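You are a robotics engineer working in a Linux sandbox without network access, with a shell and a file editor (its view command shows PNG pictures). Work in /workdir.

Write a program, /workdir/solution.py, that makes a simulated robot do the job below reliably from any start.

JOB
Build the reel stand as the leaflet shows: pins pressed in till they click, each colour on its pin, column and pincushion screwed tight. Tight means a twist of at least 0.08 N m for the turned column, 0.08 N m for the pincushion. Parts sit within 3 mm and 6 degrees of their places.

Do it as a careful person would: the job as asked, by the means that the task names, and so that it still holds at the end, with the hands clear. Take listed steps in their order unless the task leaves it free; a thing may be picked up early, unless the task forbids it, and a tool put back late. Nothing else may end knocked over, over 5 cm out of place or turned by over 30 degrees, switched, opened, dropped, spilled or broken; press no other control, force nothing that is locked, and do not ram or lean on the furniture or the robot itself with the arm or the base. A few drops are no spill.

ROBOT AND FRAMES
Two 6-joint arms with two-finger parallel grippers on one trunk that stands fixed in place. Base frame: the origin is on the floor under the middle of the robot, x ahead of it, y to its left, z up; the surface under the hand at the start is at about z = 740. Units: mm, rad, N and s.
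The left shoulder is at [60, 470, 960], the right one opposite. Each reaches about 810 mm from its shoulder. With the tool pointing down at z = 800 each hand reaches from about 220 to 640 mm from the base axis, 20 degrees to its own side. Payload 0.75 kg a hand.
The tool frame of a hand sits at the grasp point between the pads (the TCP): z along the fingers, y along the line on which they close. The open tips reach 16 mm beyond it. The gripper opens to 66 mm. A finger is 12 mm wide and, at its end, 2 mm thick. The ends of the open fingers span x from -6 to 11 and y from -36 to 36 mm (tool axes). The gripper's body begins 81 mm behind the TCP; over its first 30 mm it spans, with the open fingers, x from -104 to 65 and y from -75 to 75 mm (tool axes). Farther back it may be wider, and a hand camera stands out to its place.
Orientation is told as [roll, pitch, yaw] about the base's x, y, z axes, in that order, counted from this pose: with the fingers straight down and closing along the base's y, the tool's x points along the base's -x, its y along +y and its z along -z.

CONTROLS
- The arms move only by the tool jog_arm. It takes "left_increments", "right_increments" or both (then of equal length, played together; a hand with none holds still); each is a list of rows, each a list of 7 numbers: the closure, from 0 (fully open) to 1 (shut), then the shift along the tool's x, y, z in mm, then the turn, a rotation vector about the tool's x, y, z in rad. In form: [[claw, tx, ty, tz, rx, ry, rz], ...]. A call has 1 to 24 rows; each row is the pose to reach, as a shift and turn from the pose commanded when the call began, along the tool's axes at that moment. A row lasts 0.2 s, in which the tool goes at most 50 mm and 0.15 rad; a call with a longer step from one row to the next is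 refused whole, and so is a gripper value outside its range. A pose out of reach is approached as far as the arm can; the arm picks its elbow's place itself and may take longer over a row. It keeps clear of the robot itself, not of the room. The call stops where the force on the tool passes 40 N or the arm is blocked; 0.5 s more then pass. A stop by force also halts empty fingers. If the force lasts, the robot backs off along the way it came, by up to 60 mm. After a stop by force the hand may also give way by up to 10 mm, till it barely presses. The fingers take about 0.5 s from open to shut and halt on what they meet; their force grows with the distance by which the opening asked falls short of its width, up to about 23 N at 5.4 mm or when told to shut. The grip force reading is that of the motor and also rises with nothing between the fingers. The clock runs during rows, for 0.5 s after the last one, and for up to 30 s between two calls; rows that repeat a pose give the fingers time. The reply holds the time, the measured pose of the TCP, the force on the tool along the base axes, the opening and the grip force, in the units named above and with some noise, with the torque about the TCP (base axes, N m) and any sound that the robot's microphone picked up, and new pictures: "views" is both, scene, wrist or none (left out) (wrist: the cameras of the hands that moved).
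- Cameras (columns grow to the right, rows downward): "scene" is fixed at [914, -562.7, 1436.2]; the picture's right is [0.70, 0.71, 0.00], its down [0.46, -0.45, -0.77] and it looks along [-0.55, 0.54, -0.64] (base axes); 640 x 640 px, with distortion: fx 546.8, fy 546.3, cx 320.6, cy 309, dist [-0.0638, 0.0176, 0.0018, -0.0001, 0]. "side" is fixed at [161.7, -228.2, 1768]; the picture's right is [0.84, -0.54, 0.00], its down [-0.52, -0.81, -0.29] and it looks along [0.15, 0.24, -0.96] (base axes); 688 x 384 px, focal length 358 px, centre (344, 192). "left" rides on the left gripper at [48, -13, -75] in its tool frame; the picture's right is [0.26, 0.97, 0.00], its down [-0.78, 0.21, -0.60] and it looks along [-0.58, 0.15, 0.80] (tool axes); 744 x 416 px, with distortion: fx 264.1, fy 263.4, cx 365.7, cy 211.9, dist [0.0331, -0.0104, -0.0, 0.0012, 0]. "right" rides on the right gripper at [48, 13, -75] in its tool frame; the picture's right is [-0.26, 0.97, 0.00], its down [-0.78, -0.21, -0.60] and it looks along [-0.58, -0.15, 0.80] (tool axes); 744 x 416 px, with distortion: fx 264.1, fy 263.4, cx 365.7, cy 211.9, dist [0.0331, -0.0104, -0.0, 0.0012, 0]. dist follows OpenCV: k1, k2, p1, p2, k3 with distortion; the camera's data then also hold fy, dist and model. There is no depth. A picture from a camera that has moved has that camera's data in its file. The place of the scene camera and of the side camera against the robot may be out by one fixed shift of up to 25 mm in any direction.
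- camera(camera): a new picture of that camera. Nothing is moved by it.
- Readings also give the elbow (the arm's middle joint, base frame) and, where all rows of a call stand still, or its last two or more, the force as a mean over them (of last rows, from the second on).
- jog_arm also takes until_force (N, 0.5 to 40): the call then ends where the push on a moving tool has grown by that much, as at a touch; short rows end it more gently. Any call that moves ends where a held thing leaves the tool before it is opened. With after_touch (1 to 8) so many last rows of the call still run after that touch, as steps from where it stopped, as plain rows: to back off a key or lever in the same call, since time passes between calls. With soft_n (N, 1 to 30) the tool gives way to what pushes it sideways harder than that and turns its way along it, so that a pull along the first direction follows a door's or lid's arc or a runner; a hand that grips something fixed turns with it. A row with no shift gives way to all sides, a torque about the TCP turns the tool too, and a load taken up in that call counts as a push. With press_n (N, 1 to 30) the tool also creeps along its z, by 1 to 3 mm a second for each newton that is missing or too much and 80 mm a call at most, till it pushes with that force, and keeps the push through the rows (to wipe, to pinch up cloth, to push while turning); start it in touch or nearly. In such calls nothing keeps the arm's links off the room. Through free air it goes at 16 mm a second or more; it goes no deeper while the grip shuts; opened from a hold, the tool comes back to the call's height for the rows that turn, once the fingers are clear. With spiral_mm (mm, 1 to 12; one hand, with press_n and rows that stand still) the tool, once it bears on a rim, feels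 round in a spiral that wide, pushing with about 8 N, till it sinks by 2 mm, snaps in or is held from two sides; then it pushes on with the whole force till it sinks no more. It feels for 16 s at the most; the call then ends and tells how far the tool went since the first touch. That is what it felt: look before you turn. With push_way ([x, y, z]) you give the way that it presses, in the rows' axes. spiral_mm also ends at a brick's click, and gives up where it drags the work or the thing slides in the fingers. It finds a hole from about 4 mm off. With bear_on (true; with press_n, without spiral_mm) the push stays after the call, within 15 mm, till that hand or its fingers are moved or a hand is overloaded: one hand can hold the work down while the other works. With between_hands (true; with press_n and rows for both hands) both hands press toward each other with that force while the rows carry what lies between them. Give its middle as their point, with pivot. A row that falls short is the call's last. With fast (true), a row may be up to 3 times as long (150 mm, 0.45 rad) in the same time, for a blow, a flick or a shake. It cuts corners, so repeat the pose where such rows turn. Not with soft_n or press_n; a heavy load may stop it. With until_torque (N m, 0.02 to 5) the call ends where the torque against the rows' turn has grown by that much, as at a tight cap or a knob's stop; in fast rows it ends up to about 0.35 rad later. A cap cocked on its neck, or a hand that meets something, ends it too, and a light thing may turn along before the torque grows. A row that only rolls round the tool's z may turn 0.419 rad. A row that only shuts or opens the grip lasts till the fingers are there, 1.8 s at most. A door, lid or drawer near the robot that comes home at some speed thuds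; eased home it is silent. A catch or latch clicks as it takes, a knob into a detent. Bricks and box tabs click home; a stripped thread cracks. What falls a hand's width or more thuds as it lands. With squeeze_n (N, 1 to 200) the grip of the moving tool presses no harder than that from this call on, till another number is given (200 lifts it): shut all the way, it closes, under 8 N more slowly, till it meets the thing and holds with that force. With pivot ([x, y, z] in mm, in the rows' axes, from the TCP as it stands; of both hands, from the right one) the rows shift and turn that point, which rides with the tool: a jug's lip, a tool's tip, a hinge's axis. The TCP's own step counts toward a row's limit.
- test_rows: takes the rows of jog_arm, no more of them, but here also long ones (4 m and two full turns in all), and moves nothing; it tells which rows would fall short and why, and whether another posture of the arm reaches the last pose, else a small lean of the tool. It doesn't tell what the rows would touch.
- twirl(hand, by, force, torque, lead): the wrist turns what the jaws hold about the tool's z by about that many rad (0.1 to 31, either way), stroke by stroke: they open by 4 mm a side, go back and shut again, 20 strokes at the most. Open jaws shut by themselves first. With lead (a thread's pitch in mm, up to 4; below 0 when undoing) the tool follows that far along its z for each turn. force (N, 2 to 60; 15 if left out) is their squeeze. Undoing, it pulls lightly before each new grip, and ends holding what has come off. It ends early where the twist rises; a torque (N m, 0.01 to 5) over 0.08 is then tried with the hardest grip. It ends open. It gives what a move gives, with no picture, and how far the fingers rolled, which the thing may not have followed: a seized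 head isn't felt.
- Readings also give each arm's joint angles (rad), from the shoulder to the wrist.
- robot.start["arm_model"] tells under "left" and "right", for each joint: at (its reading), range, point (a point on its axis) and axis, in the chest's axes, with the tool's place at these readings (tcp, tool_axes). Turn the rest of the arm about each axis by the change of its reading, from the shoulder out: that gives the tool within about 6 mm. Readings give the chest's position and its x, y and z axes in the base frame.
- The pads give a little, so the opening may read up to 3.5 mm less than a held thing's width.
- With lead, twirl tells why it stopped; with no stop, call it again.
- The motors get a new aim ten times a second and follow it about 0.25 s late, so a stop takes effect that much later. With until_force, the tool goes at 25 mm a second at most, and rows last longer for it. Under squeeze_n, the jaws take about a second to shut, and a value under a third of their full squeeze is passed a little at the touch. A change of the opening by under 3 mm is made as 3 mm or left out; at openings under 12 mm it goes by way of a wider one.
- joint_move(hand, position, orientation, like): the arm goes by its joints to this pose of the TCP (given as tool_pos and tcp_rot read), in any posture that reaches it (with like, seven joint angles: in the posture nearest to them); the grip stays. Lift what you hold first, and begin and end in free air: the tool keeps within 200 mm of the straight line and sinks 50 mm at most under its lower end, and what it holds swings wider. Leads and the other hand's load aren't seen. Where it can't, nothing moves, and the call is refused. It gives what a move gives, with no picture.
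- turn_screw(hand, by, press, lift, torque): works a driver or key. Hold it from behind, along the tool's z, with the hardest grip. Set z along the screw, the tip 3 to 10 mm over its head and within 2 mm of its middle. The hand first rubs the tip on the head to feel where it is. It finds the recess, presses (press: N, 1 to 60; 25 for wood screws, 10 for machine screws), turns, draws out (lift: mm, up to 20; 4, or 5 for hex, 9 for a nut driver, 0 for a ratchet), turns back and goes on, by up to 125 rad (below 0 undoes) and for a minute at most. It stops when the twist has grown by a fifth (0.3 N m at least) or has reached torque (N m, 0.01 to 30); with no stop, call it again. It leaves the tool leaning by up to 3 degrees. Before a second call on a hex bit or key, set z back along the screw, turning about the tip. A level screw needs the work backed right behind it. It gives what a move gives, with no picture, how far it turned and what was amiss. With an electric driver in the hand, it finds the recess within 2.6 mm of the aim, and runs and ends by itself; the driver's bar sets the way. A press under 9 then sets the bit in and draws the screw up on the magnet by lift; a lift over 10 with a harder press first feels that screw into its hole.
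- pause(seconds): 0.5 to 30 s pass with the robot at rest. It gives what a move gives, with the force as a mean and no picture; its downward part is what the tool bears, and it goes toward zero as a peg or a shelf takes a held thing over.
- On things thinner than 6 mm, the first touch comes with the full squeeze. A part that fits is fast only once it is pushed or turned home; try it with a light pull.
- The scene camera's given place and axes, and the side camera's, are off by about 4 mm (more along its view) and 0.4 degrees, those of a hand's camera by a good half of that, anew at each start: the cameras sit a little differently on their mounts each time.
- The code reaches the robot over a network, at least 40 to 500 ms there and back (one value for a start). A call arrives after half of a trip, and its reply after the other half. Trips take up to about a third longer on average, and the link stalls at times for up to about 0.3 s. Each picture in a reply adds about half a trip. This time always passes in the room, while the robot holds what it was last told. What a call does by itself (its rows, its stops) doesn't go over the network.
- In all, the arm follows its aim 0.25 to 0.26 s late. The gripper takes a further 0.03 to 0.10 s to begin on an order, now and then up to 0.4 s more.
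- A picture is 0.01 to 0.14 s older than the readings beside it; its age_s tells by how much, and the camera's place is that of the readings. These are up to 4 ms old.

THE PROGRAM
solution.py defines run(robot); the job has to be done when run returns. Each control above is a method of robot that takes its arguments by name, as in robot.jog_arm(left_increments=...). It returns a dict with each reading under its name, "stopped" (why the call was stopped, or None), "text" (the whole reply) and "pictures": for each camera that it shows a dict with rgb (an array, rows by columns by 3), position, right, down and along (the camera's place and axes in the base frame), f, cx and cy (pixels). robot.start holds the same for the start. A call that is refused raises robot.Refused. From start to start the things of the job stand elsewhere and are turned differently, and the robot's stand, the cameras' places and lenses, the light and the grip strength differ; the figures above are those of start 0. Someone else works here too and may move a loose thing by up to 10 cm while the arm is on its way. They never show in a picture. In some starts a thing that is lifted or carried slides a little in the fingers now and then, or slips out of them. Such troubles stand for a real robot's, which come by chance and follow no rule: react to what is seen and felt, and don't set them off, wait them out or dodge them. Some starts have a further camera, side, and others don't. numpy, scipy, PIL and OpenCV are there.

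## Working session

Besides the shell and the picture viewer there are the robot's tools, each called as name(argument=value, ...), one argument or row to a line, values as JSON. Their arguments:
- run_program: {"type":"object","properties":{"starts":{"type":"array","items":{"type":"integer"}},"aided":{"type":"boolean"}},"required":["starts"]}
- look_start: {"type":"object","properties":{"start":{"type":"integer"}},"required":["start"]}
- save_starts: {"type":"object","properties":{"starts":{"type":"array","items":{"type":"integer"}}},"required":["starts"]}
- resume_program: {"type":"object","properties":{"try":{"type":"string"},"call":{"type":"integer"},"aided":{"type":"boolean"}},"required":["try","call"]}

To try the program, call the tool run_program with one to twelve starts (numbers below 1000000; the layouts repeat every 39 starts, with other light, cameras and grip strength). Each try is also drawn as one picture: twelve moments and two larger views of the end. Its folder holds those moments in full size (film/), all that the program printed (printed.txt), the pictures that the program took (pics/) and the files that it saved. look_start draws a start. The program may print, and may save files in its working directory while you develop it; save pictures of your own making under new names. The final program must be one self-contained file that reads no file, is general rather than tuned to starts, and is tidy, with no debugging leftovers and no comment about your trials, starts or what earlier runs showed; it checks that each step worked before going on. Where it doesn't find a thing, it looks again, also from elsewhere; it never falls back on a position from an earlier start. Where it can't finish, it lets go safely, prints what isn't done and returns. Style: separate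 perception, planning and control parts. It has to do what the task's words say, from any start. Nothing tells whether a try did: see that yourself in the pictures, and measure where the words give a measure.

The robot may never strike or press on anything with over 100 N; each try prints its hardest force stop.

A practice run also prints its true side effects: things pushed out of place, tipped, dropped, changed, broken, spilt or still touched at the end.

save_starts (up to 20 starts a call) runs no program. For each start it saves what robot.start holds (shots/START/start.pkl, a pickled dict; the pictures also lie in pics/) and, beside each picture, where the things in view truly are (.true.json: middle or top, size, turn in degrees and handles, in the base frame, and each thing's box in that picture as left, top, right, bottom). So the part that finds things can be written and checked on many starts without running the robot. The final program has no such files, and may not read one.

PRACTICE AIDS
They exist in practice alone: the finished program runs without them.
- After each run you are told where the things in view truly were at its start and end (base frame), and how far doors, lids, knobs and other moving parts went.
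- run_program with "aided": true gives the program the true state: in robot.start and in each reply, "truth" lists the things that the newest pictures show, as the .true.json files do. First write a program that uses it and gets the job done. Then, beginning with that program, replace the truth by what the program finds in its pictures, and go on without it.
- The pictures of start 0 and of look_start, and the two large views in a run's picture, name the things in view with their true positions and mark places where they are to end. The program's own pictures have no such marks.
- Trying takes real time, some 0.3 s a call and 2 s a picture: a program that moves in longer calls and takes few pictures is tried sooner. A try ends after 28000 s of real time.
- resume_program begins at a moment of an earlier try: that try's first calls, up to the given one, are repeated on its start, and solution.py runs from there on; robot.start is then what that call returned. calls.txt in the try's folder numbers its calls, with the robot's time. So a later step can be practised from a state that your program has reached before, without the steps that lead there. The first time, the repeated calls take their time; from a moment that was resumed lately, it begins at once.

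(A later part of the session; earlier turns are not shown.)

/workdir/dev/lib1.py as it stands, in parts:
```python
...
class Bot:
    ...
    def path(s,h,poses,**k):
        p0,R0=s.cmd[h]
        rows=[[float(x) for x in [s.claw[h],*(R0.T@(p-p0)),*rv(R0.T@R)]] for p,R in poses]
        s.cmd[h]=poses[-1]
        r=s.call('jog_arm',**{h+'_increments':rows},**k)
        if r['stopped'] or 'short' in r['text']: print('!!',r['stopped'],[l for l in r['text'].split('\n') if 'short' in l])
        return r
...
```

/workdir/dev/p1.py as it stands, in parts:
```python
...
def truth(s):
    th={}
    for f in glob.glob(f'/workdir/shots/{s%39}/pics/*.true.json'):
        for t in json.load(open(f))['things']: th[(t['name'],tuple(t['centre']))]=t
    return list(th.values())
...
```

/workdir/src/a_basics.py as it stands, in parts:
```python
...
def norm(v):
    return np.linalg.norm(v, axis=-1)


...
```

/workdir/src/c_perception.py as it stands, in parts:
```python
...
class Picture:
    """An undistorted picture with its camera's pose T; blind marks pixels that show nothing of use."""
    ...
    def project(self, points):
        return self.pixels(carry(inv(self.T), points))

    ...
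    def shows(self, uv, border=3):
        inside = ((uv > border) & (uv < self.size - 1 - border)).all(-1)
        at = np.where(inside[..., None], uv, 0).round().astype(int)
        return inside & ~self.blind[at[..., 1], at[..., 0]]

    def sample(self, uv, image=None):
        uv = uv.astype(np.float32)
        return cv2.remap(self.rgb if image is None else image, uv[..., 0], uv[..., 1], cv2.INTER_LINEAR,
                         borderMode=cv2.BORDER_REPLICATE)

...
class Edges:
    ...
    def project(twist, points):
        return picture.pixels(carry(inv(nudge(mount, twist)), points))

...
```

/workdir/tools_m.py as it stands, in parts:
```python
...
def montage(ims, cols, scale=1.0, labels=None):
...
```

```bash
cd /workdir; cat src/c_perception.py
```

```text
# =================================================================================== PERCEPTION

OPPONENTS = np.array([[.25, .35, .2], [1., -1., 0], [.5, .5, -1.]], np.float32).T
PROFILE_STEP, PROFILE_HALF = .5, 10     # profiles across an edge: pixels a sample, samples a side
COLOUR_CAP = .33                        # colours farther apart than this are simply different


def hue(rgb):
    """Colour features that change little with the light."""
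    logs = np.log(np.maximum(rgb, 0) + 10)
    return np.stack([logs[..., 0] - logs[..., 1], logs[..., 2] - logs[..., 1], .22 * logs[..., 1]], -1)


def colour_gap(a, b):
    return np.minimum(norm(a - b), COLOUR_CAP)


class Picture:
    """An undistorted picture with its camera's pose T; blind marks pixels that show nothing of use."""

    def __init__(self, shot):
        self.f, self.centre = shot['f'], np.array([shot['cx'], shot['cy']])
        self.size = np.array(shot['rgb'].shape[1::-1])
        ideal = np.array([[self.f, 0, shot['cx']], [0, self.f, shot['cy']], [0, 0, 1]])
        lens = ideal.copy()
        lens[1, 1] = shot.get('fy', self.f)
        u, v = cv2.initUndistortRectifyMap(lens, np.array(shot.get('dist', np.zeros(5)), float), None, ideal,
                                           tuple(self.size), cv2.CV_32FC1)
        self.rgb = cv2.remap(shot['rgb'].astype(np.float32), u, v, cv2.INTER_CUBIC, borderMode=cv2.BORDER_REPLICATE)
        self.blind = (u < 2) | (v < 2) | (u > self.size[0] - 3) | (v > self.size[1] - 3)
        axes = Rotation.from_matrix(np.c_[shot['right'], shot['down'], shot['along']]).as_matrix()
        self.T = pose(axes, shot['position'])

    @property
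    def eye(self):
        return self.T[:3, 3]

    def pixels(self, local):
        return local[..., :2] / np.maximum(local[..., 2:], 2) * self.f + self.centre

    def project(self, points):
        return self.pixels(carry(inv(self.T), points))

    def rays(self, uv):
        return unit(np.concatenate([(uv - self.centre) / self.f, np.ones(uv.shape[:-1] + (1,))], -1)) @ self.T[:3, :3].T

    def shows(self, uv, border=3):
        inside = ((uv > border) & (uv < self.size - 1 - border)).all(-1)
        at = np.where(inside[..., None], uv, 0).round().astype(int)
        return inside & ~self.blind[at[..., 1], at[..., 0]]

    def sample(self, uv, image=None):
        uv = uv.astype(np.float32)
        return cv2.remap(self.rgb if image is None else image, uv[..., 0], uv[..., 1], cv2.INTER_LINEAR,
                         borderMode=cv2.BORDER_REPLICATE)

    def grid(self, step, low=(0, 0), high=None):
        high = self.size if high is None else high
        return np.dstack(np.meshgrid(np.arange(low[0], high[0], step), np.arange(low[1], high[1], step)))

    def render(self, bodies, uv):
        """Depth, index of the body and colour that the models give at these pixels."""
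        shape, rays = uv.shape[:-1], self.rays(uv.reshape(-1, 2))
        depth, who = np.full(len(rays), np.inf), np.full(len(rays), -1)
        colour = np.tile(np.array(COLOURS['room'], float), (len(rays), 1))
        for i, body in enumerate(bodies):
            R = body.T[:3, :3]
            eye = (self.eye - body.T[:3, 3]) @ R
            for solid in body.solids:
                to_centre = R @ (solid.centre - eye)
                beyond = to_centre @ to_centre - solid.radius ** 2
                k = np.flatnonzero(rays @ to_centre > (np.sqrt(beyond) if beyond > 0 else -np.inf))
                if len(k):
                    far, normal, paint = solid.cast(eye, rays[k] @ R)
                    nearer = far < depth[k]
                    k, normal, paint = k[nearer], normal[nearer] @ R.T, paint[nearer]
                    bounce = rays[k, 2:] - 2 * (rays[k] * normal).sum(1)[:, None] * normal[:, 2:]
                    mirrored = np.where(bounce > 0, COLOURS['ceiling'], .85 * colour[k])
                    colour[k] = np.where(paint < 0, mirrored, paint * (.62 + .38 * np.maximum(normal[:, 2:], -.3)))
                    depth[k], who[k] = far[nearer], i
        return depth.reshape(shape), who.reshape(shape), colour.reshape(shape + (3,))

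    def balance(self, bodies):
        """Scales the colours so that the mat and the table come out as in the models."""
        uv = self.grid(9)
        depth, who, colour = self.render(bodies, uv)
        place = self.eye + self.rays(uv) * np.minimum(depth, 1e4)[..., None]
        floor = (who == 0) & self.shows(uv) & (place[..., 0] < 140) & (np.abs(place[..., 1]) < 440)
        mat = floor & (place[..., 2] > -1)
        use = mat if mat.sum() > 60 else floor
        if use.sum() > 20:
            self.rgb *= np.median(colour[use] / np.maximum(self.sample(uv)[use], 1), axis=0).astype(np.float32)

    def hide_fingers(self, mount, opening):
        mask = np.zeros(self.blind.shape, np.uint8)
        for corners, side in itertools.product((FINGER_TIP, FINGER_KNUCKLE, FINGER_ROOT), (1, -1)):
            uv = self.pixels(carry(inv(mount), np.add(corners, (0, opening / 2, 0)) * (1, side, 1)))
            cv2.fillConvexPoly(mask, cv2.convexHull(uv.round().astype(np.int32)), 1)
        self.blind |= cv2.dilate(mask, cv2.getStructuringElement(cv2.MORPH_ELLIPSE, (9, 9))) > 0

    def smooth(self, sigma):
        return cv2.GaussianBlur(self.rgb, (0, 0), sigma) @ OPPONENTS


class Edges:
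    """Points on the edges that the wanted bodies should show, each with the colour profile across it."""

    def __init__(self, picture, bodies, wanted=None, pitch=5):
        found = [(np.zeros((0, 3)), np.zeros((0, 3)), np.zeros(0, int))]
        for i, body in enumerate(bodies):
            local = inv(picture.T) @ body.T
            for solid in body.solids if wanted is None or body in wanted else []:
                centre = carry(local, solid.centre)
                if (np.abs(centre[:2]) - 1.8 * solid.radius < .55 * centre[2] * picture.size / picture.f).all():
                    points, tangents = solid.edges(inv(local)[:3, 3], pitch / picture.f)
                    found.append((carry(local, points), tangents @ local[:3, :3].T, np.full(len(points), i)))
        points, tangents, who = (np.concatenate(column) for column in zip(*found))
        uv = picture.pixels(points)
        across = unit(tangents[:, :2] * points[:, 2:] - points[:, :2] * tangents[:, 2:])[:, ::-1] * [1, -1]
        k = np.flatnonzero((points[:, 2] > 15) & picture.shows(uv, 6))
        depth, _, colour = picture.render(bodies, uv[k, None] + across[k, None] * np.array([[-.2], [.2]]))
        far = norm(points[k])
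        k = k[(np.abs(depth.min(1) - far) < .012 * far + 1) & (norm((colour[:, 0] - colour[:, 1]) @ OPPONENTS) > 10)]
        self.points, self.who, self.uv, self.across = points[k], who[k], uv[k], across[k]
        at = (np.arange(2 * PROFILE_HALF) - PROFILE_HALF + .5) * PROFILE_STEP
        between = (at[1:] + at[:-1]) / 2
        blur = np.exp(-.5 * ((between[:, None] - between) / 1.3) ** 2) * PROFILE_STEP / (1.3 * np.sqrt(2 * np.pi))
        colour = picture.render(bodies, self.uv[:, None] + self.across[:, None] * at[:, None])[2]
        self.profile = blur @ np.diff(colour @ OPPONENTS, axis=1)
        self.window = np.exp(-.5 * (between / 2.2) ** 2)

    def search(self, picture, image, reach):
        """Finds the places across each edge, within reach pixels, that look like its profile."""
        n = int(reach / PROFILE_STEP)
        at = (np.arange(2 * (PROFILE_HALF + n)) - PROFILE_HALF - n + .5) * PROFILE_STEP
        line, along = self.uv[:, None] + self.across[:, None] * at[:, None], self.across[:, None, ::-1] * [-1, 1]
        seen = np.diff(sum(picture.sample(line + k * along, image) for k in (-1.3, 0, 1.3)) / 3, axis=1)
        slide = np.lib.stride_tricks.sliding_window_view
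        weighted = (self.profile * self.window[:, None]).astype(np.float32)
        cross = np.einsum('ndci,nic->nd', slide(seen, len(self.window), axis=1), weighted)
        expected = (weighted * self.profile).sum((1, 2))[:, None]
        present = slide((seen ** 2).sum(2), len(self.window), axis=1) @ self.window
        score = cross / np.sqrt(expected * (present + .02 * expected + 3) + 1e-9)
        score *= np.minimum(1, (6 * expected / np.maximum(present, 1e-6)) ** .25)
        a, b, c = score[:, :-2], score[:, 1:-1], score[:, 2:]
        peak = (b > a) & (b >= c) & (b > .45)
        fine = np.where(peak, .5 * (a - c) / np.minimum(a - 2 * b + c, -1e-6), 0)
        self.peak_at, self.peak = (np.arange(1 - n, n) + fine) * PROFILE_STEP, np.where(peak, (b - .45) / .55, 0)
        self.trust = np.clip(np.sqrt(expected[:, 0]) / 7, .15, 1)

    def match(self, offsets, width):
        """For each edge the best place near its offset, and how good it is."""
        merit = self.peak * np.exp(-.5 * ((self.peak_at - offsets[:, None]) / width) ** 2)
        return self.peak_at[np.arange(len(merit)), merit.argmax(1)], merit.max(1)

    def jacobian(self, picture, origin):
        """How far each edge moves across itself for a twist about origin."""
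        depth = self.points[:, 2:]
        rate = np.c_[self.across, -(self.across * self.points[:, :2]).sum(1) / depth[:, 0]] * picture.f / depth
        rate = rate @ picture.T[:3, :3].T
        return np.c_[rate, np.cross(carry(picture.T, self.points) - origin, rate)]


Fit = namedtuple('Fit', 'quality camera_cov covs counts qualities')


def fit(picture, bodies, camera_cov=None, free=None, held=None, wanted=None, reaches=(8, 4, 2.5)):
    """Moves the camera and the free bodies (a dict of covariances) till the models' edges lie on the
    picture's. The held body rides with the camera."""
    free, image = free or {}, picture.smooth(.7)
    covs = [np.eye(6) * 1e-12 if camera_cov is None else camera_cov] + list(free.values())
    blocks = [slice(6 * i, 6 * i + 6) for i in range(len(covs))]
    prior, moved = np.zeros((6 * len(covs),) * 2), np.zeros(6 * len(covs))
    for block, cov in zip(blocks, covs):
        prior[block, block] = np.linalg.inv(cov)
    for reach in reaches:
        edges = Edges(picture, bodies, wanted)
        if not len(edges.uv):
            return Fit(0., covs[0], free, dict.fromkeys(bodies, 0), dict.fromkeys(bodies, 0.))
        edges.search(picture, image, reach)
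        of = {body: edges.who == i for i, body in enumerate(bodies)}
        J = np.hstack([-edges.jacobian(picture, picture.eye) * (1 if held is None else ~of[held][:, None])] +
                      [edges.jacobian(picture, body.T[:3, 3]) * of[body][:, None] for body in free])
        step = np.zeros(len(moved))
        for width in np.geomspace(reach, max(.9, reach / 5), 8):
            offsets, merit = edges.match(J @ step, width)
            weight = merit * edges.trust / max(1, width / 1.5) ** 2
            information = J.T @ (J * weight[:, None]) + prior
            step = np.linalg.solve(information, J.T @ (weight * offsets) - prior @ moved)
        moved += step
        for block, body in zip(blocks[1:], free):
            body.T = nudge(body.T, step[block])
        before, picture.T = picture.T, nudge(picture.T, step[:6])
        if held is not None:
            held.T = picture.T @ inv(before) @ held.T
    good, cov = (edges.match(J @ step, 1.2)[1] > .3) * edges.trust, np.linalg.inv(information)
    counts = {body: edges.trust[k].sum() for body, k in of.items()}
    return Fit(good.sum() / edges.trust.sum(), cov[:6, :6], {body: cov[b, b] for b, body in zip(blocks[1:], free)},
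               counts, {body: good[k].sum() / max(counts[body], 1e-9) for body, k in of.items()})


def likely_camera_poses(picture, bodies, span, count=3):
    """Turns the camera about itself by up to span radians; gives the poses where the edges agree best."""
    edges = Edges(picture, bodies, pitch=9)
    jump = edges.profile.sum(1)
    k = norm(jump) > 15
    if k.sum() < 10:
        return [picture.T]
    points, across, jump, image = edges.points[k], edges.across[k], unit(jump[k]), picture.smooth(2.8)
    angles, turns, scores = np.arange(-span, span + 1e-6, 4 / picture.f), [], []
    for roll in np.linspace(-.6 * span, .6 * span, 9):
        R = Rotation.from_rotvec([(a, b, roll) for a in angles for b in angles]).as_matrix()
        uv = picture.pixels(points @ R.transpose(0, 2, 1))
        seen = picture.sample(uv + 3 * across, image) - picture.sample(uv - 3 * across, image)
        agree = np.maximum((seen * jump).sum(2), 0) ** 2 / ((seen ** 2).sum(2) + 60)
        scores.append((agree * picture.shows(uv)).mean(1))
        turns.append(R)
    turns, scores, poses = np.concatenate(turns), np.concatenate(scores), []
    for _ in range(count):
        best = turns[scores.argmax()]
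        poses.append(picture.T @ pose(best.T))
        scores[norm(turns[:, 2] - best[2]) < 12 / picture.f] = 0
    return poses


def orient(picture, bodies, camera_cov, span):
    """Finds a roughly known camera's pose from the bodies in its picture."""
    results = []
    for T in likely_camera_poses(picture, bodies, span):
        picture.T = T
        results.append((fit(picture, bodies, camera_cov, reaches=(14, 8, 4)).quality, picture.T))
    quality, picture.T = max(results, key=lambda result: result[0])
    return quality


def find_mat(picture):
    """The board frame in the robot's base frame, roughly, from the outline of the blue mat."""
    cell, (xs, ys) = 5., (np.arange(0, 1000, 5.), np.arange(-900, 900, 5.))
    X, Y = np.meshgrid(xs, ys, indexing='ij')
    uv = picture.project(np.dstack([X, Y, np.full(X.shape, TABLE_TOP + MAT_THICKNESS)]))
    rgb = picture.sample(uv, cv2.GaussianBlur(picture.rgb, (0, 0), 1))
    usable = picture.shows(uv) & (rgb.max(2) > .45 * np.percentile(picture.rgb.max(2), 80))
    blueness = np.log((rgb[..., 2] + 10) / (rgb[..., 0] + 10))
    vote = np.clip((blueness - np.percentile(blueness[usable], (10, 95)).mean()) / .15, -1, 1) * usable
    U, V = np.meshgrid(np.arange(-56, 57) * cell, np.arange(-92, 93) * cell, indexing='ij')
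    results = []
    for yaw in np.arange(-.2, .201, .02):
        x, y = np.cos(yaw) * U + np.sin(yaw) * V, np.cos(yaw) * V - np.sin(yaw) * U
        outside = np.maximum(np.maximum(MAT_X[0] - x, x - MAT_X[1]), np.abs(y) - MAT_Y[1])
        pattern = np.where(outside < 0, 1., -1. * (outside < 35))
        pattern[np.maximum(np.abs(x), np.abs(y)) < 70] = -1
        score = cv2.filter2D(vote.astype(np.float32), -1, pattern, borderType=cv2.BORDER_CONSTANT)
        i, j = np.unravel_index(score.argmax(), score.shape)
        results.append((score[i, j], xs[i], ys[j], yaw))
    _, x, y, yaw = max(results)
    return shift(x, y, TABLE_TOP + MAT_THICKNESS) @ spin(yaw)


def find_board(picture, bodies):
    """The board frame in the robot's base frame and how well the bodies fit. Puts the fixed camera's
    picture into the board frame."""
    given = picture.T
    picture.T = inv(find_mat(picture)) @ given
    orient(picture, bodies, spread(15, .02), .03)
    picture.balance(bodies)
    quality = fit(picture, bodies, spread(5, .01)).quality
    T = given @ inv(picture.T)
    return shift(*T[:2, 3], TABLE_TOP + MAT_THICKNESS) @ spin(np.arctan2(T[1, 0], T[0, 0])), quality


def measure_mount(picture, mount, opening):
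    """The hand camera's pose in the frame of the fingers, from the fingers' outlines."""
    grey, share = cv2.GaussianBlur(picture.rgb.mean(2), (0, 0), .7), np.linspace(0, 1, 16)[:, None]
    lines = np.array([(a + share * (b - a) + (0, opening / 2, 0)) * (1, side, 1)
                      for side in (1, -1) for a, b in FINGER_LINES])
    cores = np.repeat([(4, side * (opening / 2 + 2), -10) for side in (1, -1)], 3, axis=0)
    prior, twist = np.linalg.inv(spread(2.2, .002)), np.zeros(6)

    def project(twist, points):
        return picture.pixels(carry(inv(nudge(mount, twist)), points))

    for reach in (22, 14, 8, 5, 3, 2, 2):
        uv = project(twist, lines)
        outward = unit(uv[:, -1] - uv[:, 0])[:, ::-1] * [1, -1]
        outward *= np.sign(((uv.mean(1) - project(twist, cores)) * outward).sum(1))[:, None]
        outward, uv, at = np.repeat(outward, len(share), 0), uv.reshape(-1, 2), np.arange(-reach - 2, reach + 2.1, .5)
        seen = picture.sample(uv[:, None] + outward[:, None] * at[:, None], grey)
        rise = seen[:, 4:-2] - seen[:, 2:-4]
        score = rise * (seen[:, :-6] < .55 * seen[:, 6:]) * (seen[:, :-6] < .45 * np.percentile(grey, 85))
        i, j = np.arange(len(uv)), np.clip(score.argmax(1), 1, rise.shape[1] - 2)
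        a, b, c = rise[i, j - 1], rise[i, j], rise[i, j + 1]
        offset = at[3:-3][j] + .5 * np.clip(.5 * (a - c) / np.minimum(a - 2 * b + c, -1e-6), -1, 1)
        weight = (score[i, j] > 4) * picture.shows(uv, 5) / (1 + (3 * offset / reach) ** 2) ** 2
        weight *= np.repeat([1, 1, .3] * 2, len(share))
        J = np.array([((project(twist + 1e-4 * e, lines).reshape(-1, 2) - uv) * outward).sum(1) * 1e4
                      for e in np.eye(6)]).T
        twist = twist + np.linalg.solve(J.T @ (J * weight[:, None]) + prior, J.T @ (weight * offset) - prior @ twist)
    return nudge(mount, twist), weight.sum() / (4.6 * len(share))


class Calibration:
    """Where an arm's fingers truly are for its joint readings, learnt from its camera's pictures.

    A Kalman filter holds the joints' offsets (6), the shoulder's shift (3), a lasting twist of the
    tool (6) and a twist that holds only near the latest posture (6).
    """
    LASTING = np.r_[[.02] * 3, [.06] * 3, 15, 15, 3, [1] * 3, [.002] * 3]
    LOCAL = np.r_[[.7] * 3, [.004] * 3]

    def __init__(self, shoulder, side):
        self.nominal_shoulder, self.mount, self.last = shoulder, camera_mount(side), None
        self.x, self.cov = np.zeros(21), np.diag(np.r_[self.LASTING, self.LOCAL] ** 2)

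    @property
    def shoulder(self):
        return shift(*self.x[6:9]) @ self.nominal_shoulder

    @property
    def tool_twist(self):
        return nudge(pose(), self.x[9:15] + self.x[15:])

    def tool(self, q):
        return self.shoulder @ forward(q + self.x[:6])[0] @ self.tool_twist

    def joints(self, T):
        return inverse(inv(self.shoulder) @ T @ inv(self.tool_twist)) - self.x[:6]

    def jacobian(self, q, point):
        """The twist about point for each joint's turn."""
        _, axes, points = forward(q + self.x[:6])
        axes = axes @ self.shoulder[:3, :3].T
        return np.c_[np.cross(axes, point - carry(self.shoulder, points)), axes].T

    def _camera(self, q):
        tool = self.tool(q)
        camera, R = tool @ self.mount, tool[:3, :3]
        by_tool = np.block([[R, skew(tool[:3, 3] - camera[:3, 3]) @ R], [np.zeros((3, 3)), R]])
        return camera, np.hstack([self.jacobian(q, camera[:3, 3]), np.eye(6, 3), by_tool, by_tool])

    def predict(self, q):
        """The camera's pose and its covariance."""
        kept = np.ones(21)
        kept[15:] = 0 if self.last is None else .9 * np.exp(-norm(q - self.last) / .6)
        self.x, self.last = self.x * kept, q
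        self.cov = self.cov * np.outer(kept, kept) + np.diag(np.r_[self.LASTING ** 2 * 1e-5,
                                                                   self.LOCAL ** 2 * (1 - kept[15:] ** 2)])
        camera, H = self._camera(q)
        return camera, H @ self.cov @ H.T

    def correct(self, q, camera, camera_cov):
        """Takes in the camera's pose as fitted under the predicted covariance."""
        start = self.x
        for _ in range(3):
            expected, H = self._camera(q)
            S = H @ self.cov @ H.T
            gain = np.linalg.solve(S, H @ self.cov).T
            self.x = start + gain @ (twist_between(expected, camera) + H @ (self.x - start))
        self.cov = self.cov - .7 * gain @ (S - camera_cov) @ gain.T


def likeness(picture, others, part, slack=0.):
    """How much better the picture is explained with the part than without: as an area in square mm,
    and as a share of the most that could be expected. The part may first slide by up to slack mm to
    where that is most. None where it is mostly out of sight."""
    uv, scale = picture.project(carry(part.T, part.skin)), norm(part.middle - picture.eye) / picture.f
    if picture.shows(uv).mean() < .35:
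        return None
    step = max(1., np.ptp(uv, axis=0).max() / 40)
    n = int(slack / scale / step)
    uv = picture.grid(step, uv.min(0) - (n + 1) * step, uv.max(0) + (n + 2) * step)
    (_, who, with_part), (_, behind, without) = picture.render(others + [part], uv), picture.render(others, uv)
    shown, seen, without = picture.shows(uv), hue(picture.sample(uv)), hue(without)
    rows, columns = np.nonzero(who[n:-n - 1, n:-n - 1] == len(others)) + np.array([[n], [n]])
    if shown[rows, columns].sum() < 12:
        return None
    offsets = np.unique(np.linspace(-n, n, 13).round().astype(int))
    slides, with_part = np.array(list(itertools.product(offsets, offsets))), hue(with_part[rows, columns])
    k = rows + slides[:, 1:], columns + slides[:, :1]
    unexplained = np.where(behind < 0, COLOUR_CAP / 2, colour_gap(seen, without))
    gains = ((unexplained[k] - colour_gap(seen[k], with_part)) * shown[k]).sum(1)
    best = gains.argmax()
    ray = picture.rays(picture.project(part.middle) + slides[best] * step)
    if n and ray[2] < -.3:
        part.T = shift(*(picture.eye + ray * (part.middle - picture.eye)[2] / ray[2] - part.middle)) @ part.T
    most = (np.maximum(colour_gap(without[k][best], with_part), .08) * shown[k][best]).sum()
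    return gains[best] * (step * scale) ** 2 / COLOUR_CAP, gains[best] / max(most, 1.)


def colour_spots(part, pictures, others, count):
    """The places on the table that have most of the part's main colour and are not explained otherwise."""
    cell, (xs, ys) = 2., (np.arange(-270, 220, 2.), np.arange(-600, 600, 2.))
    X, Y = np.meshgrid(xs, ys, indexing='ij')
    lathe = part.solids[0]
    areas = norm(lathe.steps) * (lathe.profile[:-1, 0] + lathe.profile[1:, 0]) * (1.2 + lathe.normals[:, 1])
    paint = max(map(tuple, lathe.colours), key=lambda c: areas[(lathe.colours == c).all(1)].sum())
    paint, radius = (COLOURS['ceiling'], 6.5) if paint[0] < 0 else (np.multiply(paint, .9), max(part.radius, 5))
    reach = np.hypot(*np.mgrid[-45:46, -45:46]) * cell
    disc, ring = (np.float32(k / k.sum()) for k in (reach < .85 * radius, np.abs(reach - 1.3 * radius - 16) < 5))
    total, weights = np.zeros(X.shape), np.full(X.shape, 1e-3)
    for picture in pictures:
        uv = picture.grid(2)
        seen, (_, behind, known) = hue(picture.rgb[::2, ::2]), picture.render(others, uv)
        unexplained = np.where(behind < 0, COLOUR_CAP / 2, colour_gap(seen, hue(known)))
        gain = np.maximum(unexplained - colour_gap(seen, hue(np.array(paint))), 0) / COLOUR_CAP
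        points = np.dstack([X, Y, np.full(X.shape, min(.6 * part.height, 2 * part.radius) - 3)])
        uv = picture.project(points)
        shown = np.float32(picture.shows(uv) & (picture.sample(uv).max(2) > 45))
        gain = picture.sample(uv / 2, np.float32(gain)) * shown
        weight = cv2.filter2D(shown, -1, disc) ** 2 * (picture.f / norm(points - picture.eye))
        total += weight * (cv2.filter2D(gain, -1, disc) - 2 * cv2.filter2D(gain, -1, ring))
        weights += weight
    score, spots = total / (weights + .1), []
    while len(spots) < count and score.max() > .04:
        i, j = np.unravel_index(score.argmax(), score.shape)
        spots.append(np.array([xs[i], ys[j], 0.]))
        score[np.hypot(X - xs[i], Y - ys[j]) < radius + 15] = 0
    return spots


def resting_poses(part, spot):
    """The ways in which the part could rest with its middle over spot, as (pose, covariance)."""
    floor, half = float(floor_at(spot)), UP * part.height / 2
    edges = [(spot[0] - MAT_X[0], (-1, 0, 0)), (MAT_X[1] - spot[0], (1, 0, 0)),
             (spot[1] - MAT_Y[0], (0, -1, 0)), (MAT_Y[1] - spot[1], (0, 1, 0))]
    inside, outward = min(edges)
    near_edge = abs(inside) < part.radius + 10
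    stands = [(EYE, level, spread((5, 5, .3), (.004, .004, .3))) for level in
              ((0., -MAT_THICKNESS) if near_edge else (floor,))]
    if near_edge:
        lean = np.arctan(1.3 * MAT_THICKNESS / (2 * part.radius))
        stands.append((rot(np.cross(UP, outward) * lean), part.radius * np.sin(lean) - MAT_THICKNESS,
                       spread((5, 5, 1.5), (.1, .1, .3), pivot=half)))
    for R, level, cov in stands:
        for yaw in np.arange(12) * np.pi / 6 if part.keyed else (0,):
            yield pose(R, spot * (1, 1, 0) - R @ half * (1, 1, 0) + UP * level) @ spin(yaw), cov
    if part.height > 1.2 * part.radius:
        for yaw in np.arange(0, np.pi if part.two_way else 2 * np.pi, np.pi / 8):
            R = rot(UP * yaw) @ rot((0, np.pi / 2, 0))
            cov = spread((5, 5, 2 if near_edge else .5), (.01, .15 if near_edge else .05, .25), rot(UP * yaw), R @ half)
            yield pose(R, spot * (1, 1, 0) - R @ half + UP * (floor + part.radius)), cov


def settle(part, picture, others, spot):
    """The resting pose near spot that explains the picture best, as (share, pose, covariance)."""
    near = [body for body in others if not isinstance(body, Part) or norm(body.middle - spot) < 160]
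    ranked, results = [], []
    for part.T, cov in resting_poses(part, spot):
        seen = likeness(picture, near, part, 14)
        if seen:
            ranked.append((seen[0] + 1e6 * (part.T[2, 2] > .7 and not part.keyed), part.T, cov))
    for _, part.T, cov in sorted(ranked, key=lambda entry: -entry[0])[:6]:
        result = fit(picture, near + [part], free={part: cov}, wanted=[part], reaches=(5, 3))
        seen = likeness(picture, near, part)
        if seen:
            quality = result.qualities[part]
            results.append((seen[0] * (.3 + quality), (seen[1] + quality) / 2, part.T, cov))
    return max(results, key=lambda result: result[0])[1:] if results else (0., None, None)


def search(part, pictures, others, count=3):
    """Looks for a loose part anywhere in the pictures; gives (share, pose, covariance) of the best place."""
    best = (0., None, None)
    for spot in colour_spots(part, pictures, others, count):
        around = spot + np.array([(a, b, c) for a in (-1, 1) for b in (-1, 1) for c in (0, 1)]) * part.radius
        clearest = max(pictures, key=lambda p: p.shows(p.project(around)).mean() ** 3 * p.f / norm(spot - p.eye))
        best = max(best, settle(part, clearest, others, spot), key=lambda result: result[0])
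        if best[0] > .65:
            break
    return best
```

```bash
cd /workdir; cat dev/lib1.py; cat dev/p1.py; cat tools_m.py; ls shots/0 shots/0/pics start0 start0/pics; ls runs/007_start3 runs/007_start3/pics | head -40
```

```text
import time, pickle, os, sys
import numpy as np
from scipy.spatial.transform import Rotation as Rot
DOWN=np.diag([-1.,1.,-1.])
def Rx(a): c,s=np.cos(a),np.sin(a); return np.array([[1,0,0],[0,c,-s],[0,s,c]])
def Ry(a): c,s=np.cos(a),np.sin(a); return np.array([[c,0,s],[0,1,0],[-s,0,c]])
def Rz(a): c,s=np.cos(a),np.sin(a); return np.array([[c,-s,0],[s,c,0],[0,0,1]])
def rpy2R(r): return Rot.from_euler('xyz',r).as_matrix()@DOWN
def R2rpy(R): return Rot.from_matrix(R@DOWN).as_euler('xyz')
def rv(R): return Rot.from_matrix(R).as_rotvec()
def toolR(az,tilt,roll=0): return Rz(az)@Ry(-tilt)@DOWN@Rz(roll)
CT=np.array([[0,0,1.],[0,1,0],[-1,0,0]])
L1=np.hypot(300,59.55);A1=np.arctan2(59.55,300);L2=300.;L3=199.7
SG={'left':-1,'right':1}
def SH(h): return np.array([60,-470.*SG[h],960])
def fk(h,q):
    s=SG[h];R1=Rz(s*q[0]);R2=R1@Ry(q[1]);e=SH(h)+R2@[59.55,0,300];R3=R2@Ry(q[2]-np.pi/2);w=e+R3@[L2,0,0]
    R=R3@Rx(s*q[3])@Ry(q[4])@Rx(s*q[5])@CT
    return w+L3*R[:,2],R
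def ik(h,p,R):
    s=SG[h];w=p-L3*R[:,2]-SH(h);d=np.linalg.norm(w)
    c=(d*d-L1*L1-L2*L2)/(2*L1*L2)
    if abs(c)>1: return None
    th=np.arccos(c);psi=np.arctan2(w[1],w[0])
    a=np.arctan2(np.hypot(w[0],w[1]),w[2])-np.arctan2(L2*np.sin(th),L1+L2*np.cos(th))
    q2=a-A1;q3=th+A1
    M=(Rz(psi)@Ry(q2+q3-np.pi/2)).T@R@CT.T
    q5=np.arccos(np.clip(M[0,0],-1,1));q4=np.arctan2(M[1,0],-M[2,0]);q6=np.arctan2(M[0,1],M[0,2])
    return np.array([s*psi,q2,q3,s*q4,q5,s*q6])
def okq(q): return q is not None and q[2]>0.4 and q[1]<1.18 and 0.4<q[4]<2.1 and abs(q[3])<1.7 and abs(q[5])<2.9
class Bot:
    def __init__(s,robot):
        s.r=robot; s.last=robot.start; s.claw={'left':0.,'right':0.}; s.log=[]; s.cmd={}
    def pose(s,h): return np.array(s.last[h+'_tool_pos']),rpy2R(s.last[h+'_tcp_rot'])
    def call(s,name,**k):
        t=time.time()
        r=getattr(s.r,name)(**k)
        if 'left_tool_pos' in r: s.last=r
        s.log.append(dict(name=name,args=k,r={a:b for a,b in r.items() if a!='pictures'},pics=r.get('pictures',{}),dt=time.time()-t,cmd=dict(s.cmd)))
        return r
    def sync(s,h,p,R):
        s.cmd[h]=(np.array(p,float),R)
        return s.call('joint_move',hand=h,position=[float(x) for x in p],orientation=[float(x) for x in R2rpy(R)])
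    def path(s,h,poses,**k):
        p0,R0=s.cmd[h]
        rows=[[float(x) for x in [s.claw[h],*(R0.T@(p-p0)),*rv(R0.T@R)]] for p,R in poses]
        s.cmd[h]=poses[-1]
        r=s.call('jog_arm',**{h+'_increments':rows},**k)
        if r['stopped'] or 'short' in r['text']: print('!!',r['stopped'],[l for l in r['text'].split('\n') if 'short' in l])
        return r
    def goq(s,h,q,hold=1,step=35,**k):
        q0=ik(h,*s.cmd[h]); 
        for n in range(1,24):
            P=[fk(h,q0+(q-q0)*i/n) for i in range(n+1)]
            if all(np.linalg.norm(a[0]-b[0])<step and np.linalg.norm(rv(a[1].T@b[1]))<0.13 for a,b in zip(P,P[1:])): break
        return s.path(h,P[1:]+[P[-1]]*hold,**k)
    def go(s,h,p,R,**k): return s.goq(h,ik(h,np.array(p,float),R),**k)
    def pic(s,h): return s.call('camera',camera=h)
    def save(s): pickle.dump(s.log,open('log.pkl','wb'))
import sys,pickle,glob,json,time
exec(''.join(open(f'/workdir/src/{n}.py').read() for n in ('a_basics','b_models','c_perception')))
np.set_printoptions(precision=1,suppress=True,linewidth=170)
def truth(s):
    th={}
    for f in glob.glob(f'/workdir/shots/{s%39}/pics/*.true.json'):
        for t in json.load(open(f))['things']: th[(t['name'],tuple(t['centre']))]=t
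    return list(th.values())
def one(s):
    t0=time.time();st=pickle.load(open(f'/workdir/shots/{s}/start.pkl','rb'));T=truth(s)
    b=[t for t in T if 'board' in t['name']][0]['centre'];C=np.array([b[0]+45,b[1],746])
    P=Picture(st['pictures']['scene'])
    fixed=[make_board(),make_base(),make_column()]+[make_pin('pin') for k in range(4)]
    fixed[2].T=shift(*COLUMN_STAND)
    for p,h in zip(fixed[3:],HOLDERS): p.T=shift(*h)
    B,q=find_board(P,fixed)
    out=f'{s} {B[:2,3]-C[:2]} yaw{B[1,0]:.3f} q{q:.2f}'
    for part in [make_tier(),make_cushion()]+[make_reel(c) for c in [*LARGE_REELS,*SMALL_REELS]]+[make_thimble()]:
        sh,part.T,cov=search(part,[P],fixed)
        if part.T is None: out+=f' | {part.name[:3]} none';continue
        kind={'upp':'tier','pin':'cush' if 'cush' in part.name else 'small','thi':'thim'}.get(part.name[:3],'large' if part.radius>15 else 'small')
        t=min([t for t in T if kind in t['name']] or T,key=lambda t:norm(t['centre']-C-part.middle));e=norm(t['centre']-C-part.middle);tilt=np.degrees(np.arccos(part.T[2,2]))
        if e>4 or abs(tilt-t['tilt'])>10 or sh<.5: out+=f' | {part.name[:4]} {sh:.2f} e{e:.0f} t{tilt:.0f}/{t["tilt"]:.0f}'+(f' {part.middle[:2].round()}' if e>30 else '')
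        if sh>.4: fixed.append(part)
    return out+f' {time.time()-t0:.0f}s'
if __name__=='__main__':
    from multiprocessing import Pool
    with Pool(2) as p:
        for o in p.imap(one,[int(a) for a in sys.argv[1:]] or range(39)): print(o)
import cv2, numpy as np, sys
def montage(ims, cols, scale=1.0, labels=None):
    h=max(i.shape[0] for i in ims); w=max(i.shape[1] for i in ims)
    rows=(len(ims)+cols-1)//cols
    M=np.zeros((rows*h,cols*w,3),np.uint8)
    for k,i in enumerate(ims):
        r,c=divmod(k,cols); M[r*h:r*h+i.shape[0],c*w:c*w+i.shape[1]]=i
        if labels: cv2.putText(M,str(labels[k]),(c*w+5,r*h+22),0,0.7,(0,255,255),2)
    if scale!=1: M=cv2.resize(M,None,fx=scale,fy=scale,interpolation=cv2.INTER_AREA if scale<1 else cv2.INTER_CUBIC)
    return M
shots/0:
pics
start.pkl

shots/0/pics:
000_left.json
000_left.png
000_left.true.json
000_right.json
000_right.png
000_right.true.json
000_scene.json
000_scene.png
000_scene.true.json
000_side.json
000_side.png
000_side.true.json

start0:
pics

start0/pics:
000_left.json
000_left.png
000_right.json
000_right.png
000_scene.json
000_scene.png
000_side.json
000_side.png
runs/007_start3:
calls.txt
film
film.png
log.pkl
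pics
printed.txt
solution.py

runs/007_start3/pics:
000_left.json
000_left.png
000_right.json
000_right.png
000_scene.json
000_scene.png
000_side.json
000_side.png
003_left.json
003_left.png
003_right.json
003_right.png
005_left.json
005_left.png
005_right.json
005_right.png
006_left.json
006_left.png
006_right.json
006_right.png
007_left.json
007_left.png
007_right.json
007_right.png
009_left.json
009_left.png
009_right.json
009_right.png
010_left.json
010_left.png
```

View /workdir/start0/pics/000_scene.png

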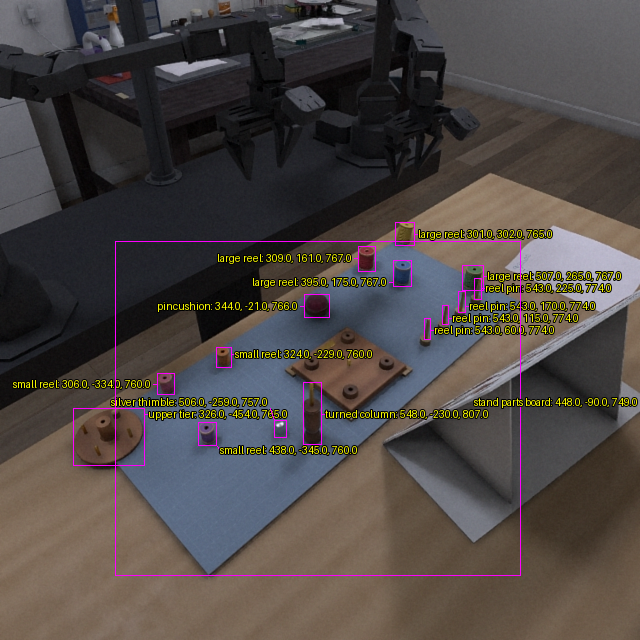

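```bash
cd /workdir; python -c "
import pickle,numpy as np
st=pickle.load(open('shots/0/start.pkl','rb'))
print([k for k in st]); print(st['arm_model']['left']); print({k:v for k,v in st['pictures']['left'].items() if k!='rgb'})
L=pickle.load(open('runs/007_start3/log.pkl','rb'))
print(L[4]['name'],L[4]['r']['text']); print({k:v for k,v in L[4]['r'].items() if k not in('text','truth')})
"; head -20 runs/007_start3/calls.txt | cut -c1-200; cat shots/0/pics/000_scene.true.json | head -c 1500
```

```text
['stopped', 'text', 'time', 'left_tool_pos', 'left_tcp_rot', 'left_contact_force', 'left_ft_torque', 'left_opening', 'left_grasp_force', 'left_joint angles', 'left_elbow', 'right_tool_pos', 'right_tcp_rot', 'right_contact_force', 'right_ft_torque', 'right_opening', 'right_grasp_force', 'right_joint angles', 'right_elbow', 'chest position', 'chest axes', 'pictures', 'arm_model']
{'at': [0.71733, 0.18867, 0.0, 1.59837, 0.00122, 1.37357, 0.71611], 'range': [[-3.05433, 3.05433], [-1.81514, 1.22173], [0.0, 0.0], [0.03491, 3.10669], [-3.05433, 3.05433], [-1.8326, 2.19911], [-3.05433, 3.05433]], 'point': [[60.0, 470.0, -48.0], [60.0, 470.0, 0.0], [60.0, 470.0, 0.0], [146.5, 394.5, 283.5], [293.7, 266.1, 240.6], [367.3, 201.9, 219.1], [365.7, 203.2, 114.4]], 'axis': [[0.0, 0.0, -1.0], [0.6574, 0.7536, 0.0], [0.0, 0.0, 0.0], [0.6574, 0.7536, 0.0], [-0.736, 0.642, 0.2147], [0.6572, 0.7538, -0.0012], [0.0152, -0.0117, 0.9998]], 'slides': [False, False, False, False, False, False, False], 'tcp': [364.3, 204.3, 19.4], 'tool_axes': [[-0.9999, 0.0001, 0.0144], [0.0003, 0.9999, 0.0117], [-0.0144, 0.0117, -0.9998]]}
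{'position': array([ 319.4,  190.5, 1055.1]), 'right': array([-0.2549,  0.9668,  0.0143]), 'down': array([0.7844, 0.198 , 0.5878]), 'along': array([ 0.5655,  0.161 , -0.8089]), 'f': 264.1, 'cx': 365.7, 'cy': 211.9, 'fy': 263.4, 'dist': array([ 0.0331, -0.0104, -0.    ,  0.0012,  0.    ]), 'model': 'radial', 'age_s': 0.032}
jog_arm time: 9.9
left_tool_pos: [379.7, 201.5, 994.9]
left_tcp_rot: [-0.002, -0.288, -0.695]
left_contact_force: [1.7, -1.2, 0.6]
left_mean force: [0.57, -0.36, 1.23]
left_ft_torque: [0.01, 0.08, 0.08]
left_opening: 25.9
left_grasp_force: 0.0
left_joint angles: [0.698, 0.035, 0.0, 1.777, 0.0, 1.044, 0.002]
left_elbow: [112.8, 425.1, 1257.9]
right_tool_pos: [378.2, -199.3, 988.9]
right_tcp_rot: [0.002, -0.27, 0.699]
right_contact_force: [1.6, 1.2, 0.0]
right_mean force: [2.27, 2.11, -0.31]
right_ft_torque: [0.03, 0.0, -0.04]
right_opening: 25.9
right_grasp_force: 0.0
right_joint angles: [0.705, 0.049, 0.0, 1.777, 0.0, 1.047, 0.005]
right_elbow: [116.0, -422.0, 1257.0]
left joints allow a turn about the tool's z of: [2.967, -2.967]
right joints allow a turn about the tool's z of: [2.967, -2.967]
chest position: [-0.1, 0.1, 960.0]
chest axes: [[1.0, 0.0, 0.0], [0.0, 1.0, 0.0], [0.0, 0.0, 1.0]]
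{'stopped': None, 'time': 9.9, 'left_tool_pos': [379.7, 201.5, 994.9], 'left_tcp_rot': [-0.002, -0.288, -0.695], 'left_contact_force': [1.7, -1.2, 0.6], 'left_mean force': [0.57, -0.36, 1.23], 'left_ft_torque': [0.01, 0.08, 0.08], 'left_opening': 25.9, 'left_grasp_force': 0.0, 'left_joint angles': [0.698, 0.035, 0.0, 1.777, 0.0, 1.044, 0.002], 'left_elbow': [112.8, 425.1, 1257.9], 'right_tool_pos': [378.2, -199.3, 988.9], 'right_tcp_rot': [0.002, -0.27, 0.699], 'right_contact_force': [1.6, 1.2, 0.0], 'right_mean force': [2.27, 2.11, -0.31], 'right_ft_torque': [0.03, 0.0, -0.04], 'right_opening': 25.9, 'right_grasp_force': 0.0, 'right_joint angles': [0.705, 0.049, 0.0, 1.777, 0.0, 1.047, 0.005], 'right_elbow': [116.0, -422.0, 1257.0], "left joints allow a turn about the tool's z of": [2.967, -2.967], "right joints allow a turn about the tool's z of": [2.967, -2.967], 'chest position': [-0.1, 0.1, 960.0], 'chest axes': [[1.0, 0.0, 0.0], [0.0, 1.0, 0.0], [0.0, 0.0, 1.0]]}
1 1.6 s joint_move
2 3.7 s joint_move
3 5.3 s jog_arm
4 7.6 s jog_arm
5 9.9 s jog_arm
6 12.1 s jog_arm
7 14.3 s jog_arm
8 16.8 s jog_arm
9 19.8 s jog_arm
10 21.2 s jog_arm
11 24.0 s jog_arm
12 26.0 s jog_arm
13 28.3 s jog_arm
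14 30.6 s jog_arm
15 32.6 s jog_arm
16 35.0 s jog_arm
17 37.0 s jog_arm
18 39.0 s jog_arm
19 41.6 s jog_arm
20 43.6 s jog_arm
{"time_s": 0.0, "things": [{"name": "large reel", "centre": [309.0, 161.0, 767.0], "size": [34.0, 34.0, 42.0], "yaw": 120.0, "tilt": 0, "foot_top_z": [746.0, 788.0], "box": [358, 246, 375, 271]}, {"name": "large reel", "centre": [301.0, 302.0, 765.0], "size": [34.0, 34.0, 42.0], "yaw": -172.0, "tilt": 15, "foot_top_z": [739.0, 790.0], "box": [395, 222, 414, 245]}, {"name": "large reel", "centre": [395.0, 175.0, 767.0], "size": [34.0, 34.0, 42.0], "yaw": 174.0, "tilt": 0, "foot_top_z": [746.0, 788.0], "box": [393, 260, 411, 286]}, {"name": "large reel", "centre": [507.0, 265.0, 767.0], "size": [34.0, 34.0, 42.0], "yaw": 70.0, "tilt": 0, "foot_top_z": [746.0, 788.0], "box": [462, 265, 483, 290]}, {"name": "small reel", "centre": [306.0, -334.0, 760.0], "size": [23.0, 23.0, 28.0], "yaw": -174.0, "tilt": 0, "foot_top_z": [746.0, 774.0], "box": [157, 373, 174, 394]}, {"name": "small reel", "centre": [438.0, -345.0, 760.0], "size": [23.0, 23.0, 28.0], "yaw": 123.0, "tilt": 0, "foot_top_z": [746.0, 774.0], "box": [198, 422, 216, 445]}, {"name": "small reel", "centre": [324.0, -229.0, 760.0], "size": [23.0, 23.0, 28.0], "yaw": 71.0, "tilt": 0, "foot_top_z": [746.0, 774.0], "box": [216, 347, 231, 367]}, {"name": "upper tier", "centre": [326.0, -454.0, 765.0], "size": [102.0, 102.0, 38.0], "yaw": -4.0, "tilt": 0, "foot_top_z": [746.0, 784.0], "box": [73, 408, 144, 465]}, {"name": "silver thimble", "centre": [506.0, -259.0, 757.0], "size": [18.0, 18.0, 22.0], "yaw": 94.0, "tilt": 0, "fo
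```

```bash
cd /workdir; ls v | head -80; for r in runs/006_* runs/007_*; do echo $r $(ls $r/pics/*.png | wc -l); done
```

```text
a.png
a0.png
a1.png
a2.png
b.png
runs/006_start1 31
runs/006_start13 31
runs/006_start4 31
runs/006_start8 31
runs/007_start12 29
runs/007_start22 46
runs/007_start29 39
runs/007_start3 47
runs/007_start38 42
runs/007_start5 44
```

```bash
cd /workdir; cat > dev/lf.py <<'E'
import sys,pickle
sys.path.insert(0,'/workdir')
from tools_m import montage
exec(open('/workdir/dev/p1.py').read().split("if __name__")[0])
ims=[];labs=[]
for run,s in [('006_start1',1),('006_start4',4),('006_start8',8),('006_start13',13),('007_start3',3),('007_start5',5),('007_start12',12),('007_start22',22),('007_start29',29),('007_start38',38)]:
    T=truth(s);b=[t for t in T if 'board' in t['name']][0]['centre'];C=np.array([b[0]+45,b[1],746])
    L=pickle.load(open(f'/workdir/runs/{run}/log.pkl','rb'))
    Y,Z=np.meshgrid(np.arange(230,-230,-1.),np.arange(300,-10,-1.))
    pts=np.dstack([150+Z*.3,Y,Z])+C
    best=(0,None)
    for e in L:
        for k,p in e['pics'].items():
            if k in('left','right'):
                P=Picture(p);uv=P.project(pts);sc=P.shows(uv).mean()**3/norm(P.eye-pts[150,230])
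                if sc>best[0]: best=(sc,np.clip(P.sample(uv),0,255).astype(np.uint8)[...,::-1])
    ims.append(best[1]);labs.append(s)
cv2.imwrite('/workdir/v/a.png',montage(ims,4,1,labs))
E
python dev/lf.py
```

```text
(no output)
```

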